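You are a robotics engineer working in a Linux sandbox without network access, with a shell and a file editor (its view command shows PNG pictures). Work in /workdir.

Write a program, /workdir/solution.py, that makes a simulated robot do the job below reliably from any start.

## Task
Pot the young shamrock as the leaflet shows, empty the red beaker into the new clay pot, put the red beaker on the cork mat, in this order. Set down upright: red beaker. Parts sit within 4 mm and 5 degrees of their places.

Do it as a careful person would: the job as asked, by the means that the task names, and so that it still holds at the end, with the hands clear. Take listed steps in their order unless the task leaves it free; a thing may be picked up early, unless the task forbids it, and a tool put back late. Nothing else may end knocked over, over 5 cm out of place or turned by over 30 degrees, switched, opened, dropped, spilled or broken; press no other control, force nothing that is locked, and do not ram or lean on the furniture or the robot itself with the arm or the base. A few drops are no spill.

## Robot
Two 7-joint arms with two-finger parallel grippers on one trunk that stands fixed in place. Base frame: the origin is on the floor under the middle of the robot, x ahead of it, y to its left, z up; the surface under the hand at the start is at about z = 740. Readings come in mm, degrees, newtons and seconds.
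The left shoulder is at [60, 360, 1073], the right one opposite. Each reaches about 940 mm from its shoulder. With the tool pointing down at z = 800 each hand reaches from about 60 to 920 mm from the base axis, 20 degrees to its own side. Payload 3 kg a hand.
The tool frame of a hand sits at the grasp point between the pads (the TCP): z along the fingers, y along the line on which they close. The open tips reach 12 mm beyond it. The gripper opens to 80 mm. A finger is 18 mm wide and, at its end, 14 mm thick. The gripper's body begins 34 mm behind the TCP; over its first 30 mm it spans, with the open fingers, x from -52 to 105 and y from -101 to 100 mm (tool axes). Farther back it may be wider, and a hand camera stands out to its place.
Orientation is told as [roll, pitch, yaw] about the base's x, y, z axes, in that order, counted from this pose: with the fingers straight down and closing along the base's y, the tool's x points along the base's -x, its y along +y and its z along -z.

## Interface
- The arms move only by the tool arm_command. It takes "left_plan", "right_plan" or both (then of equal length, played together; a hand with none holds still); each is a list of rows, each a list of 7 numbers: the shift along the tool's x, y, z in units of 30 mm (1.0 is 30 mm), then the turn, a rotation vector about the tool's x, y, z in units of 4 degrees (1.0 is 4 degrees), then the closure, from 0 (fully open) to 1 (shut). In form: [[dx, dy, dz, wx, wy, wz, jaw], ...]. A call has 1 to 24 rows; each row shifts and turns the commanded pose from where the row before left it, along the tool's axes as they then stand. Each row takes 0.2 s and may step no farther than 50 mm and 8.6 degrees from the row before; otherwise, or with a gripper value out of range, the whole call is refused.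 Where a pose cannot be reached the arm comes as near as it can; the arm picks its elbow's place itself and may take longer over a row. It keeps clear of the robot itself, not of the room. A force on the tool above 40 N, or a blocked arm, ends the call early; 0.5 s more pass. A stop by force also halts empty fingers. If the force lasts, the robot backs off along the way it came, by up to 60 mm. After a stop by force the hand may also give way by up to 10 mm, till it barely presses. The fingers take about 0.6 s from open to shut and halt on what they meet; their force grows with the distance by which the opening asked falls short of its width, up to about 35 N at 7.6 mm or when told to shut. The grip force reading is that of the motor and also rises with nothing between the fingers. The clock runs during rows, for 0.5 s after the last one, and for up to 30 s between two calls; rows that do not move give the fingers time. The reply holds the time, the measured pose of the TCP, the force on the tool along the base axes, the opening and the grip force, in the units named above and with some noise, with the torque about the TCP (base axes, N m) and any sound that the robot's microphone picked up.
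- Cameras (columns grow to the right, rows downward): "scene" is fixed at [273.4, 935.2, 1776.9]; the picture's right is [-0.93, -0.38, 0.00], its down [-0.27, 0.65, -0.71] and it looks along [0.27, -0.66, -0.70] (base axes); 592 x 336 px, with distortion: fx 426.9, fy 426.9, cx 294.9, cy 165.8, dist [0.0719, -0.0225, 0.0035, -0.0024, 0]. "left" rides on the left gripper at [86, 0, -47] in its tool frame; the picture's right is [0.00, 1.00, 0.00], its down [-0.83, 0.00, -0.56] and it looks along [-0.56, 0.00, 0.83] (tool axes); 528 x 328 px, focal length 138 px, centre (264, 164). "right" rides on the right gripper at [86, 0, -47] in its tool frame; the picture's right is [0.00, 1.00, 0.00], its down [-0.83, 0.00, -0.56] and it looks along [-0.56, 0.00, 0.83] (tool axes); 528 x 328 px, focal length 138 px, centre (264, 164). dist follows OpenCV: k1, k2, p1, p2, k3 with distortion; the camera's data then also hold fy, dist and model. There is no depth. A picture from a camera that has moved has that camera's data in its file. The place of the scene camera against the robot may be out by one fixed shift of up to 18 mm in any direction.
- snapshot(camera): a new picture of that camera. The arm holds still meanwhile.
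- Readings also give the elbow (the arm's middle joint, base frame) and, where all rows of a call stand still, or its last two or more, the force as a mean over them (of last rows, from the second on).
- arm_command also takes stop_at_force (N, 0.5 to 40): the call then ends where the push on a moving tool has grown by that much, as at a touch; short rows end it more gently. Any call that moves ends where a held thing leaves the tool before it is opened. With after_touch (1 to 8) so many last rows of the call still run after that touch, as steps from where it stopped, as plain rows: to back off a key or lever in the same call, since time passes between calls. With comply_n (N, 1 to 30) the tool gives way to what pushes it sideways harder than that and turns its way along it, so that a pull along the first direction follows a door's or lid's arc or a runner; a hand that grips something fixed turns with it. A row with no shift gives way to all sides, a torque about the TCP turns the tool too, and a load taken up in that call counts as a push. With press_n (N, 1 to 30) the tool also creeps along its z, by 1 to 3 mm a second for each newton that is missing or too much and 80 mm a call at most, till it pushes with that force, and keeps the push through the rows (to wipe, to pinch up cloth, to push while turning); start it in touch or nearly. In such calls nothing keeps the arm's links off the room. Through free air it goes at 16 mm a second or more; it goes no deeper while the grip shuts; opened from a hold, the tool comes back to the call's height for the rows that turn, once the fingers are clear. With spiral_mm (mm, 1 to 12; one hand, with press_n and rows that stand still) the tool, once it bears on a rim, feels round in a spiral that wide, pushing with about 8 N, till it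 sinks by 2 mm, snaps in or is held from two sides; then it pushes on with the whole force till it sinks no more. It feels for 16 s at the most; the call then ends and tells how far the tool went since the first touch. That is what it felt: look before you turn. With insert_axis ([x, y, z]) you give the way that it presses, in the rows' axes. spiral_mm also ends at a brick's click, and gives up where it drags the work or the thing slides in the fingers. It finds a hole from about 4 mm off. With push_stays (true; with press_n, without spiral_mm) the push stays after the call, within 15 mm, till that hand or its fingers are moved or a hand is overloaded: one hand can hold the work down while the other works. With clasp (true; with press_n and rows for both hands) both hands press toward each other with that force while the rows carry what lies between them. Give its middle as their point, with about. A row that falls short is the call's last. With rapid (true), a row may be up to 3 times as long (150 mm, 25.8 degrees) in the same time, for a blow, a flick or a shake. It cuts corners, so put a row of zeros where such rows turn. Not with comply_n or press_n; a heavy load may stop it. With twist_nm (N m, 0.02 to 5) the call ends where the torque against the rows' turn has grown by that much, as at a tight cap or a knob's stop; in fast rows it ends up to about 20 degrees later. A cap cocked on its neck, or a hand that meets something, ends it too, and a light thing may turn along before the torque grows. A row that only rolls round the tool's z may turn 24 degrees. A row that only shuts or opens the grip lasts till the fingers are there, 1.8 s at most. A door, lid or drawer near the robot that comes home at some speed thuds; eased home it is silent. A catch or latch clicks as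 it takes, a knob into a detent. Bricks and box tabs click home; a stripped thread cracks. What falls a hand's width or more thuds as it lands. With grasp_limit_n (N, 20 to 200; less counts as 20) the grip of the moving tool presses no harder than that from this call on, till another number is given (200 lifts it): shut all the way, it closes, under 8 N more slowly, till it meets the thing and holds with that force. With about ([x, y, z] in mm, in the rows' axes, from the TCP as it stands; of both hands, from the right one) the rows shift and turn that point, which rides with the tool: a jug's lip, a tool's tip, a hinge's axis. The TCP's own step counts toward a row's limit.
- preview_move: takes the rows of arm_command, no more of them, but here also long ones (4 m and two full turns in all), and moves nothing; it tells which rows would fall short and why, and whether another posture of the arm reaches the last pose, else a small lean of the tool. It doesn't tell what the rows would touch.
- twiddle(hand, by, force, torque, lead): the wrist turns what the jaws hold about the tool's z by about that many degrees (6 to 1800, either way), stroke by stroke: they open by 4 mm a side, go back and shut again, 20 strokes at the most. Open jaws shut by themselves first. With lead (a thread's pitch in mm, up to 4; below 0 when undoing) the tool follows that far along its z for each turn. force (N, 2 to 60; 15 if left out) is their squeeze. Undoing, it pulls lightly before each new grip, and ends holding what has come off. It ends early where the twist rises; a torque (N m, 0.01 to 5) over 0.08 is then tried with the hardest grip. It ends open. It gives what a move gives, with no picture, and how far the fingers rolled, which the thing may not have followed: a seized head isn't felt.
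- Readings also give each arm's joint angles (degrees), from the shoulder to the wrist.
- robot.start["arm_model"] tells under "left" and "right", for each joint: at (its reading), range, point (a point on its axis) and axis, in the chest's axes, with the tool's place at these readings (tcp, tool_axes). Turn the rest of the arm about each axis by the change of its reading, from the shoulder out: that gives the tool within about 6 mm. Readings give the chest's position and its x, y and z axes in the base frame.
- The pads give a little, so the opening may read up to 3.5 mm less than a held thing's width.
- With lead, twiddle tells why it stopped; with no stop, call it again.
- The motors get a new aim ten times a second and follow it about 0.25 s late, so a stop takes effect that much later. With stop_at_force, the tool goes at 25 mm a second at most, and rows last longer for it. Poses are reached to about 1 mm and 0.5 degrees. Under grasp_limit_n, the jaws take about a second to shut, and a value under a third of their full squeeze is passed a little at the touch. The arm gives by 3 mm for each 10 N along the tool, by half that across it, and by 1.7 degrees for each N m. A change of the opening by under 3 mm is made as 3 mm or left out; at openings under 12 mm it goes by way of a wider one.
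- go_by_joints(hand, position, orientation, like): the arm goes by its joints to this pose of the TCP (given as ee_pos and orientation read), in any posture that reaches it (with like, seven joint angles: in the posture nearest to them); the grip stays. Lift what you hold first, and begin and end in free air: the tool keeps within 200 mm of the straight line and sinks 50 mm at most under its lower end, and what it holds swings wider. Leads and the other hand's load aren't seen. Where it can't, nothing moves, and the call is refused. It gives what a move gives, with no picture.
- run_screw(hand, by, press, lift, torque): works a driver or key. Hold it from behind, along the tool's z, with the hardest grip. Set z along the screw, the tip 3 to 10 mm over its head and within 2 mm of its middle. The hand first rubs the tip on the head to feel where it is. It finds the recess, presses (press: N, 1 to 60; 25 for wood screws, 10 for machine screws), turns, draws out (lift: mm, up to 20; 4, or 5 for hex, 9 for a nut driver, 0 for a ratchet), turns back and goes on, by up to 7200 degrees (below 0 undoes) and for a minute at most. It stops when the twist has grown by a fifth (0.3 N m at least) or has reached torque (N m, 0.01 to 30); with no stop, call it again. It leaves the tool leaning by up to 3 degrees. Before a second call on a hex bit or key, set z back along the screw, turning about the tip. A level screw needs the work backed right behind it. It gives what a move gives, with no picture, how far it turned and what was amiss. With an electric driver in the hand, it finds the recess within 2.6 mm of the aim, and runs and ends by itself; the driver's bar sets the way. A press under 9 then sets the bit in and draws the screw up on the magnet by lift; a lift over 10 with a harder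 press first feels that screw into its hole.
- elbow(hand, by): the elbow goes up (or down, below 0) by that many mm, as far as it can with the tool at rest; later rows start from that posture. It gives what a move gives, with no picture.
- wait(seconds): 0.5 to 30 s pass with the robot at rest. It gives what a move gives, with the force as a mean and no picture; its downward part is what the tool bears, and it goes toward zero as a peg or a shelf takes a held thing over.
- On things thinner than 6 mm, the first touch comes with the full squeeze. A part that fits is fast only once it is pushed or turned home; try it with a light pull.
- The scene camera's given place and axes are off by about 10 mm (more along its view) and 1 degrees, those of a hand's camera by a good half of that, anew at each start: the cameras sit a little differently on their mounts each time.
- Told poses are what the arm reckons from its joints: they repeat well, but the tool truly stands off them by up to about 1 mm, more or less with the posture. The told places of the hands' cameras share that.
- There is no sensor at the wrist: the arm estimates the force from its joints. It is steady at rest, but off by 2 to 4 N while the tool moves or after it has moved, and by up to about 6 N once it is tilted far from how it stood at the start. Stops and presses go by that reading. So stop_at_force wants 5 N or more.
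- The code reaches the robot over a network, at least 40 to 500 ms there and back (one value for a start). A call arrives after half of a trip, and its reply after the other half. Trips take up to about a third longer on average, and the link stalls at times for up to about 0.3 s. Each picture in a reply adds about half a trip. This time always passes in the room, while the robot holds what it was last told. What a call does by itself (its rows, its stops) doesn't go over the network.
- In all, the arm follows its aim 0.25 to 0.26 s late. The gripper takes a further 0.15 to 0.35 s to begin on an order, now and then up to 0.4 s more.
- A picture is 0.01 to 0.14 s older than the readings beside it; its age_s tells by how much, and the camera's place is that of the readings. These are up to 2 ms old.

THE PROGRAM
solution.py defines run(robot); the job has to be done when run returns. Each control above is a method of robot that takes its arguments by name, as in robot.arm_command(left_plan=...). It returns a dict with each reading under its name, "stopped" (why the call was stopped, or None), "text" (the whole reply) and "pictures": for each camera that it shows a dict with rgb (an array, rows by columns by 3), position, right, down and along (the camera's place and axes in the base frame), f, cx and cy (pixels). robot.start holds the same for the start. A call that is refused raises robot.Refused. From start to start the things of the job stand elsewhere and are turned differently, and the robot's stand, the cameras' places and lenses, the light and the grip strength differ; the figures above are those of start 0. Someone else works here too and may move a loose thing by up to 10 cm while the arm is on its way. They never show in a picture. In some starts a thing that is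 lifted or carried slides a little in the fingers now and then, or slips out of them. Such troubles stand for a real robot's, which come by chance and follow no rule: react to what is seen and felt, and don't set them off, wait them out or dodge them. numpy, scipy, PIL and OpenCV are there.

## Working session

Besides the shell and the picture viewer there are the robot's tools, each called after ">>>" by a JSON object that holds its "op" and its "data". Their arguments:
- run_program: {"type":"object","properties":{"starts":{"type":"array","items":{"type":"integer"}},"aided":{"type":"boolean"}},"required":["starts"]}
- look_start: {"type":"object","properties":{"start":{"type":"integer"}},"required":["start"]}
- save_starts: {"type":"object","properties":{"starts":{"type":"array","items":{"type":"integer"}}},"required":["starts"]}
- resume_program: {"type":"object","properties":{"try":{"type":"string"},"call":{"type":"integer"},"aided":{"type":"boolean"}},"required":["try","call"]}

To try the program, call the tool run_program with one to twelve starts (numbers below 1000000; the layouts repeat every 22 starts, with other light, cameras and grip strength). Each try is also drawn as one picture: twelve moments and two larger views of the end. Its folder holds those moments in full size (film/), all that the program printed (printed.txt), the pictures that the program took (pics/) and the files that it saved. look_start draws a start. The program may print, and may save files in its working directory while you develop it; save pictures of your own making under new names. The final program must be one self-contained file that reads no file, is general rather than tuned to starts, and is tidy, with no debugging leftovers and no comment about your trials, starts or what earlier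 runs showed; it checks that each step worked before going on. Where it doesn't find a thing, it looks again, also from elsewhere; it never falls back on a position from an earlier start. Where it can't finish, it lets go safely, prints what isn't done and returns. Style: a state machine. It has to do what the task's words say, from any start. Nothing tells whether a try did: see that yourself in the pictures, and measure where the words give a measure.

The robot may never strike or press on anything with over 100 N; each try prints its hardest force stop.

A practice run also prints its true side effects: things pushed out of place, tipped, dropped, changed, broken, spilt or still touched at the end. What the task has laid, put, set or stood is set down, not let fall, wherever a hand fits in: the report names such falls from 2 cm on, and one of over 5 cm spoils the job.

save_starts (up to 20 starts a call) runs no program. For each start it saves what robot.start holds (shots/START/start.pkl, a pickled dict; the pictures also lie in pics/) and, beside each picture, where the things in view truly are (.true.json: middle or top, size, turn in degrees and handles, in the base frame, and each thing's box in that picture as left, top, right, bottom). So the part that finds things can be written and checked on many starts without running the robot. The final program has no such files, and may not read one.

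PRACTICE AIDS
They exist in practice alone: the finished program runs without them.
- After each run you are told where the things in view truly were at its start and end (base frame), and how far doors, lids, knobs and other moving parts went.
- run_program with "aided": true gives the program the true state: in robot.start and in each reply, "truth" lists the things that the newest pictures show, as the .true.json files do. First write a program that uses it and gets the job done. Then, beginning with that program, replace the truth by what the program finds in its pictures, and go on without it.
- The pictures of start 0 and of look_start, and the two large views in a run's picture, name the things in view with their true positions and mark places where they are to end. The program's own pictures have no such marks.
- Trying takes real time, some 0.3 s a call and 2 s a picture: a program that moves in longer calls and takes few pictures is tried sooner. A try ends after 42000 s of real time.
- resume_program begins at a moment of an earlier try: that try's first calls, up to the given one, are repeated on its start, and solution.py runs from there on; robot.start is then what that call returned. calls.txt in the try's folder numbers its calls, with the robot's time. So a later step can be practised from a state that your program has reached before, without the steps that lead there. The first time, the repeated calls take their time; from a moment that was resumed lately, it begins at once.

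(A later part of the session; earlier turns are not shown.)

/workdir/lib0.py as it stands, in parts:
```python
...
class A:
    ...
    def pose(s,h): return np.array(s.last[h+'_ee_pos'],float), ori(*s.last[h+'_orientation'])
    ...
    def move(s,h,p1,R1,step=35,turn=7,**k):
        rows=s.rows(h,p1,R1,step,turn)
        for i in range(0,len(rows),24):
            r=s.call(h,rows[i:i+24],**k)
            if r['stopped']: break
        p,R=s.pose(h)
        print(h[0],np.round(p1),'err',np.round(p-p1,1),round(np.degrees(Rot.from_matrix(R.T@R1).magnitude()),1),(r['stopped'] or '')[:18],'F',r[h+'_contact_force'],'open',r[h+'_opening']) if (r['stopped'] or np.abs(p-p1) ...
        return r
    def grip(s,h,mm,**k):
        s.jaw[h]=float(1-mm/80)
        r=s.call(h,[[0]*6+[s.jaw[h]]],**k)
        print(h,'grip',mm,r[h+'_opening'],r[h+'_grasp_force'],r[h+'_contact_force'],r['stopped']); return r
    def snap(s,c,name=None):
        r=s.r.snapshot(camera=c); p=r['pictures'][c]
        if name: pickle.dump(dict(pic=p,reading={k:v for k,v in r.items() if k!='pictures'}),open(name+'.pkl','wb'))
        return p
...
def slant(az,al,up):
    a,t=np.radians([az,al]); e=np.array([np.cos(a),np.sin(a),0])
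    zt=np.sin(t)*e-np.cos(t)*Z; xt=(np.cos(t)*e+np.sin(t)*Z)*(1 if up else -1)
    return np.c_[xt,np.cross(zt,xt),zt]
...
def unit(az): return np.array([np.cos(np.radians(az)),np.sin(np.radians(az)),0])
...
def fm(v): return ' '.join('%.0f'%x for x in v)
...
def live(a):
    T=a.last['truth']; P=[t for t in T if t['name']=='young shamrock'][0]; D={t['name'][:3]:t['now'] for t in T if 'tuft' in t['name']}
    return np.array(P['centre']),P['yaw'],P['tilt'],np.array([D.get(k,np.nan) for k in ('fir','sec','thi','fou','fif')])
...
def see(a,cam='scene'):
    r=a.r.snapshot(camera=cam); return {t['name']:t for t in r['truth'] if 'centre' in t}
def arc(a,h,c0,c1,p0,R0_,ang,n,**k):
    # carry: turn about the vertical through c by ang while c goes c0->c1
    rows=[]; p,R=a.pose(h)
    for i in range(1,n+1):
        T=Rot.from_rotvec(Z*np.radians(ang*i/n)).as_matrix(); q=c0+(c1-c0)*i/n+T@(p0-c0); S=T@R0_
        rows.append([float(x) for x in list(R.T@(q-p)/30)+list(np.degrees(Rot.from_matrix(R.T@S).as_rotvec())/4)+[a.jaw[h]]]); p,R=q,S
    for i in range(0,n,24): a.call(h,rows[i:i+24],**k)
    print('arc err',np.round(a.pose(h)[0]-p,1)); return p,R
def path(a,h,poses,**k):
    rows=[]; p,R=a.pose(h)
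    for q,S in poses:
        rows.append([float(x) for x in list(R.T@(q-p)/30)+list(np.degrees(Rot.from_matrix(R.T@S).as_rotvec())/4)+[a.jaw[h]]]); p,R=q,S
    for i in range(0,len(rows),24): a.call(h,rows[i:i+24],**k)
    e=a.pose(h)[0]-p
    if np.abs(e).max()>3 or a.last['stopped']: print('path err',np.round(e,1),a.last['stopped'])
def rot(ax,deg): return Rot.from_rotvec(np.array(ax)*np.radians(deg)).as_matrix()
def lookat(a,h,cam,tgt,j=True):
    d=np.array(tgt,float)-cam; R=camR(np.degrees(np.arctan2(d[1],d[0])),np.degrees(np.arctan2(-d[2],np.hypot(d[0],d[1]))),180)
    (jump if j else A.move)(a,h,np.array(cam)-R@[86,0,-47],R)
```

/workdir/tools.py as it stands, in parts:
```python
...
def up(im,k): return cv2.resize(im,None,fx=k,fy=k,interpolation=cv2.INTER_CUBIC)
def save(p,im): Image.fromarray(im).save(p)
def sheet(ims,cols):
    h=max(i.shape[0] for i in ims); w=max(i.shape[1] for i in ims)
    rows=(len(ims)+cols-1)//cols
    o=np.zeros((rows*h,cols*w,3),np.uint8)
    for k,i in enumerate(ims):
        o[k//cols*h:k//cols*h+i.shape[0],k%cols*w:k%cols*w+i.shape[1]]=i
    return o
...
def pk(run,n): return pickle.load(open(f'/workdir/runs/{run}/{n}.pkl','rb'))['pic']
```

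View /workdir/tmp/a.png

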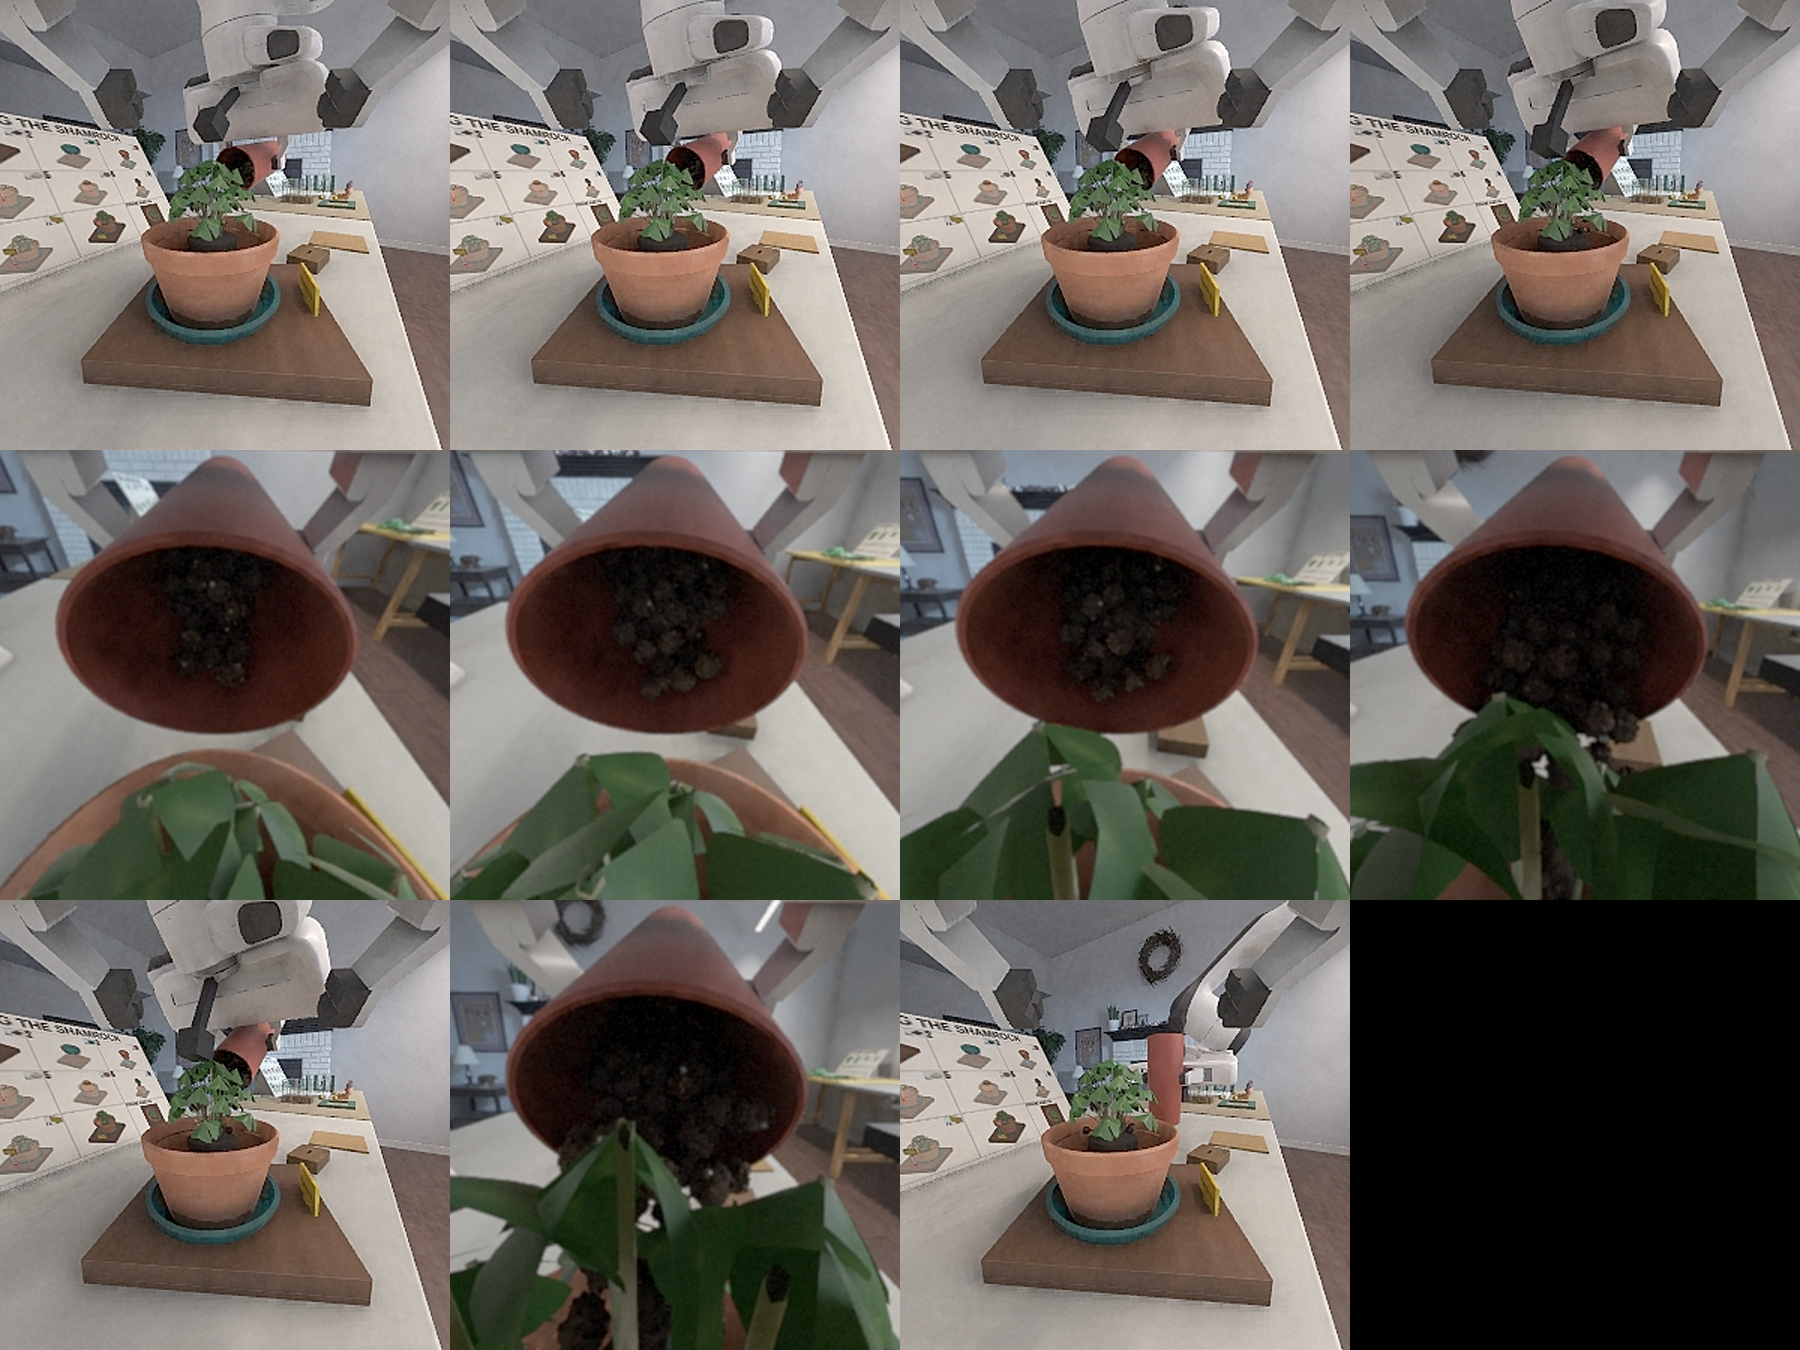

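```bash
cd /workdir; tail -1 runs/029_start4/calls.txt; cat lib0.py > solution.py; cat >> solution.py <<'EOF'
def run(robot):
    a=A(robot); h='right'; a.last=robot.wait(seconds=.5); a.jaw={'left':0.,'right':1.}
    p,R=a.pose(h); b=np.array(see(a,h)['red beaker']['centre'])
    p,R=arc(a,h,b,np.array([589,-290,b[2]]),p,R,-10,12)
    a.move(h,p-(b[2]-826)*Z,R); a.move(h,p-(b[2]-812)*Z,R,step=2,stop_at_force=6); a.grip(h,80); p,R=a.pose(h); a.move(h,p-R[:,2]*55,R,step=15); a.move(h,p-R[:,2]*55+180*Z,R)
    lookat(a,h,[580,-290,960],[589,-290,740]); a.snap(h,'b')
    lookat(a,'left',[600,52,960],[692,52,800]); a.snap('left','p1')
    lookat(a,'left',[660,140,960],[692,52,800]); a.snap('left','p2')
EOF
```

```text
204 213.7 s snapshot
```

>>> {"op": "resume_program", "data": {"try": "runs/029_start4", "call": 203, "aided": true}}

```text
start 4: the program ran to its end; ended at 235 s after 14 calls; force stops 0; side effects: none; picture: runs/030_start4/film.png
truly, at the start (base frame, mm): wooden pot stand middle [677.0, 42.0, 750.0], turned -63.0 degrees; yellow name label middle [623.0, -138.0, 769.0], turned -99.0 degrees; glazed saucer middle [651.0, 270.0, 753.0], turned -168.0 degrees; new clay pot middle [854.0, 396.0, 783.0], turned 87.0 degrees; drainage disc middle [583.0, 439.0, 746.0], turned -116.0 degrees; coir disc middle [717.0, 411.0, 747.0], turned 50.0 degrees; young shamrock middle [745.0, -314.0, 763.0], turned 125.0 degrees; red beaker middle [787.0, -162.0, 810.0], turned 85.0 degrees; cork mat top [589.0, -290.0, 745.0], turned -87.0 degrees; first young leaf tuft middle [722.0, -296.0, 830.0], turned to 0.0 degrees (shut -45.0, open 60.0); second young leaf tuft middle [723.0, -330.0, 834.0], turned to 0.0 degrees (shut -45.0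, open 60.0); fifth young leaf tuft middle [754.0, -288.0, 834.0], turned to 0.0 degrees (shut -45.0, open 60.0); third young leaf tuft middle [754.0, -338.0, 838.0], turned to 0.0 degrees (shut -45.0, open 60.0); fourth young leaf tuft middle [772.0, -314.0, 836.0], turned to 0.0 degrees (shut -45.0, open 60.0); little label block middle [623.0, -138.0, 750.0], turned -99.0 degrees; cork mat middle [589.0, -290.0, 743.0], turned -87.0 degrees
truly, at the end (base frame, mm): wooden pot stand middle [677.0, 45.0, 750.0], turned -63.0 degrees; yellow name label middle [600.0, 5.0, 769.0], turned -63.0 degrees; glazed saucer middle [690.0, 52.0, 759.0], turned -169.0 degrees; new clay pot middle [692.0, 52.0, 795.0], turned 48.0 degrees; drainage disc middle [694.0, 53.0, 765.0], turned 154.0 degrees; coir disc middle [692.0, 50.0, 777.0], turned -41.0 degrees; young shamrock middle [694.0, 49.0, 807.0], turned -178.0 degrees; red beaker middle [589.0, -290.0, 816.0], turned 90.0 degrees; cork mat top [589.0, -290.0, 745.0], turned -87.0 degrees; fifth young leaf tuft middle [677.0, 71.0, 878.0], turned to 0.7 degrees (shut -45.0, open 60.0); fourth young leaf tuft middle [709.0, 71.0, 879.0], turned to 0.0 degrees (shut -45.0, open 60.0); third young leaf tuft middle [719.0, 42.0, 882.0], turned to 0.0 degrees (shut -45.0, open 60.0); first young leaf tuft middle [666.0, 40.0, 874.0], turned to -0.4 degrees (shut -45.0, open 60.0); second young leaf tuft middle [695.0, 21.0, 878.0], turned to 0.3 degrees (shut -45.0, open 60.0); cork mat middle [589.0, -290.0, 743.0], turned -87.0 degrees; little label block middle [623.0, -138.0, 750.0], turned -99.0 degrees
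truly, parts that move: first young leaf tuft turns from -45 (shut) to 60 (open) degrees: 0 at the start, -0.7 to 0 on the way, -0.4 at the end; second young leaf tuft turns from -45 (shut) to 60 (open) degrees: 0 at the start, -2.1 to 0.6 on the way, 0.3 at the end; fifth young leaf tuft turns from -45 (shut) to 60 (open) degrees: 0 at the start, -0.7 to 1.6 on the way, 0.7 at the end; third young leaf tuft turns from -45 (shut) to 60 (open) degrees: 0 at the start, 0 to 0 on the way, 0 at the end; fourth young leaf tuft turns from -45 (shut) to 60 (open) degrees: 0 at the start, 0 to 0 on the way, 0 at the end
arc err [0.8 0.1 0.4]
r [ 589. -292.  817.] err [ 1.1 -0.8  4. ] 0.2 stopped in row 8 ( F [-3.5, -1.6, 1.1] open 54.3
right grip 80 79.9 0.1 [-4.5, -1.1, 0.5] None
```

```bash
cd /workdir; python3 -c "
from tools import *
ims=[up(np.clip((pk('030_start4',n)['rgb']/255.)**.55*255,0,255).astype(np.uint8)[64:264,164:364],3)[::-1,::-1] for n in ('b','p1','p2')]
save('tmp/a.png',sheet(ims,3))"
```

```text
(no output)
```

View /workdir/tmp/a.png

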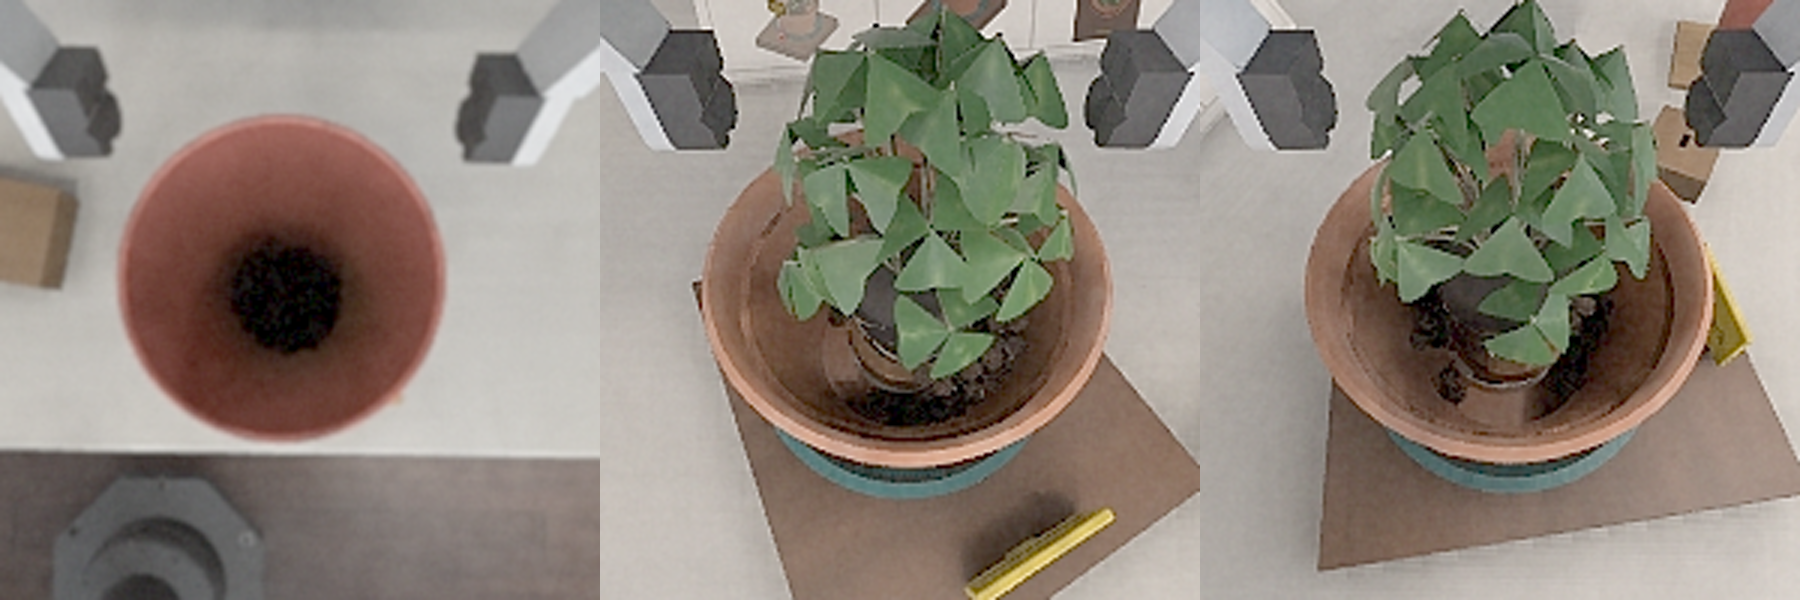

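```bash
cd /workdir; cat lib0.py > solution.py; cat >> solution.py <<'EOF'
def run(robot):
    a=A(robot); h='right'; a.last=robot.wait(seconds=.5); a.jaw={'left':0.,'right':1.}
    pot=np.array([692.,52,0]); al=82
    a.grip('left',80); lookat(a,'left',[535,110,870],[692,20,880]); a.snap('left','l0')
    p,R=a.pose(h); a.move(h,p+20*Z,R,step=8); a.move(h,p+75*Z,R)
    az=80; Rg=slant(az,al,1); e=unit(az); ax=np.cross(Z,e); off=-2*e+75*Z-(29*e+140*Z)
    def pose(t):
        T=rot(ax,t); lip=pot-(45+max(0,80-t)*.9)*e+Z*max(925,815+140*np.cos(np.radians(t))); return lip+T@off,T@Rg
    a.move(h,*pose(0)); path(a,h,[pose(t) for t in range(6,91,6)]); path(a,h,[pose(t) for t in range(93,115,3)]); t=114
    for t1 in (118,122,126,130,134,138,144,150):
        path(a,h,[pose(x) for x in np.linspace(t,t1,3)[1:]]); t=t1
        a.snap('left','l%d'%t); print(t,fm(a.last['right_joint angles']),live(a) if t>118 else '')
        if t in (130,138,150): a.snap(h,'r%d'%t); a.snap('left')
    path(a,h,[pose(x) for x in range(144,-1,-6)])
    a.snap('left','lend')
    p,R=a.pose(h); b=np.array(see(a,h)['red beaker']['centre'])
    p,R=arc(a,h,b,np.array([589,-290,b[2]]),p,R,0,12)
    a.move(h,p-(b[2]-826)*Z,R); a.move(h,p-(b[2]-812)*Z,R,step=2,stop_at_force=6); a.grip(h,80); p,R=a.pose(h); a.move(h,p-R[:,2]*55,R,step=15); a.move(h,p-R[:,2]*55+180*Z,R)
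    lookat(a,h,[580,-290,960],[589,-290,740]); a.snap(h,'b')
    p,R=a.pose('left'); a.move('left',p+100*Z,R); lookat(a,'left',[620,52,1000],[692,52,800]); a.snap('left','p1')
EOF
```

```text
(no output)
```

>>> {"op": "resume_program", "data": {"try": "runs/028_start4", "call": 165, "aided": true}}

```text
start 4: the program crashed; ended at 186 s after 10 calls; force stops 0; side effects: rp beaker tipped; rp beaker is still touched; picture: runs/031_start4/film.png
truly, at the start (base frame, mm): wooden pot stand middle [677.0, 42.0, 750.0], turned -63.0 degrees; yellow name label middle [623.0, -138.0, 769.0], turned -99.0 degrees; glazed saucer middle [651.0, 270.0, 753.0], turned -168.0 degrees; new clay pot middle [854.0, 396.0, 783.0], turned 87.0 degrees; drainage disc middle [583.0, 439.0, 746.0], turned -116.0 degrees; coir disc middle [717.0, 411.0, 747.0], turned 50.0 degrees; young shamrock middle [745.0, -314.0, 763.0], turned 125.0 degrees; red beaker middle [787.0, -162.0, 810.0], turned 85.0 degrees; cork mat top [589.0, -290.0, 745.0], turned -87.0 degrees; first young leaf tuft middle [722.0, -296.0, 830.0], turned to 0.0 degrees (shut -45.0, open 60.0); second young leaf tuft middle [723.0, -330.0, 834.0], turned to 0.0 degrees (shut -45.0, open 60.0); fifth young leaf tuft middle [754.0, -288.0, 834.0], turned to 0.0 degrees (shut -45.0, open 60.0); third young leaf tuft middle [754.0, -338.0, 838.0], turned to 0.0 degrees (shut -45.0, open 60.0); fourth young leaf tuft middle [772.0, -314.0, 836.0], turned to 0.0 degrees (shut -45.0, open 60.0); little label block middle [623.0, -138.0, 750.0], turned -99.0 degrees; cork mat middle [589.0, -290.0, 743.0], turned -87.0 degrees
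truly, at the end (base frame, mm): wooden pot stand middle [677.0, 45.0, 750.0], turned -63.0 degrees; yellow name label middle [600.0, 5.0, 769.0], turned -63.0 degrees; glazed saucer middle [690.0, 52.0, 759.0], turned -169.0 degrees; new clay pot middle [692.0, 52.0, 795.0], turned 48.0 degrees; young shamrock middle [693.0, 50.0, 807.0], turned -178.0 degrees; red beaker middle [671.0, -58.0, 958.0], turned -172.0 degrees; cork mat top [589.0, -290.0, 745.0], turned -87.0 degrees; first young leaf tuft middle [666.0, 41.0, 874.0], turned to -0.7 degrees (shut -45.0, open 60.0); fifth young leaf tuft middle [677.0, 71.0, 878.0], turned to -0.6 degrees (shut -45.0, open 60.0); second young leaf tuft middle [694.0, 23.0, 878.0], turned to -0.6 degrees (shut -45.0, open 60.0); fourth young leaf tuft middle [708.0, 72.0, 879.0], turned to 0.0 degrees (shut -45.0, open 60.0); third young leaf tuft middle [718.0, 43.0, 882.0], turned to -0.0 degrees (shut -45.0, open 60.0); little label block middle [623.0, -138.0, 750.0], turned -99.0 degrees; cork mat middle [589.0, -290.0, 743.0], turned -87.0 degrees; leaflet middle [1065.0, 14.0, 873.0], turned -83.0 degrees
truly, parts that move: first young leaf tuft turns from -45 (shut) to 60 (open) degrees: 0 at the start, -0.7 to 0 on the way, -0.7 at the end; second young leaf tuft turns from -45 (shut) to 60 (open) degrees: 0 at the start, -0.6 to 0 on the way, -0.6 at the end; fifth young leaf tuft turns from -45 (shut) to 60 (open) degrees: 0 at the start, -0.6 to 0 on the way, -0.6 at the end; third young leaf tuft turns from -45 (shut) to 60 (open) degrees: 0 at the start, 0 to 0 on the way, -0 at the end; fourth young leaf tuft turns from -45 (shut) to 60 (open) degrees: 0 at the start, 0 to 0 on the way, 0 at the end
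left grip 80 79.9 0.1 [2.2, 0.5, 0.5] None
path err [ -3.7 -14.6 -20. ] None
Traceback (most recent call last):
  File "solution.py", line 187, in run
    path(a,h,[pose(x) for x in np.linspace(t,t1,3)[1:]]); t=t1
    ~~~~^^^^^^^^^^^^^^^^^^^^^^^^^^^^^^^^^^^^^^^^^^^^^^^^
  File "solution.py", line 170, in path
    for i in range(0,len(rows),24): a.call(h,rows[i:i+24],**k)
                                    ~~~~~~^^^^^^^^^^^^^^^^^^^^
  File "solution.py", line 22, in call
    s.last=s.r.arm_command(**{h+'_plan':rows},**k); return s.last
           ~~~~~~~~~~~~~~~^^^^^^^^^^^^^^^^^^^^^^^^
Refused: row 1 steps farther than a row can; nothing moved
```

```bash
cd /workdir; python3 -c "
from tools import *
import os
ims=[up(np.clip((pk('031_start4',n)['rgb']/255.)**.6*255,0,255).astype(np.uint8)[64:264,164:364],2.2)[::-1,::-1] for n in ('l118','l122','l126','l130','l134','l138','l150','r130','r138','r150','b','p1') if os.path.exists(f'runs/031_start4/{n}.pkl')]
save('tmp/a.png',sheet(ims,4))"
```

```text
Traceback (most recent call last):
  File "<string>", line 5, in <module>
    save('tmp/a.png',sheet(ims,4))
                     ~~~~~^^^^^^^
  File "/workdir/tools.py", line 14, in sheet
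    h=max(i.shape[0] for i in ims); w=max(i.shape[1] for i in ims)
ValueError: max() iterable argument is empty
```

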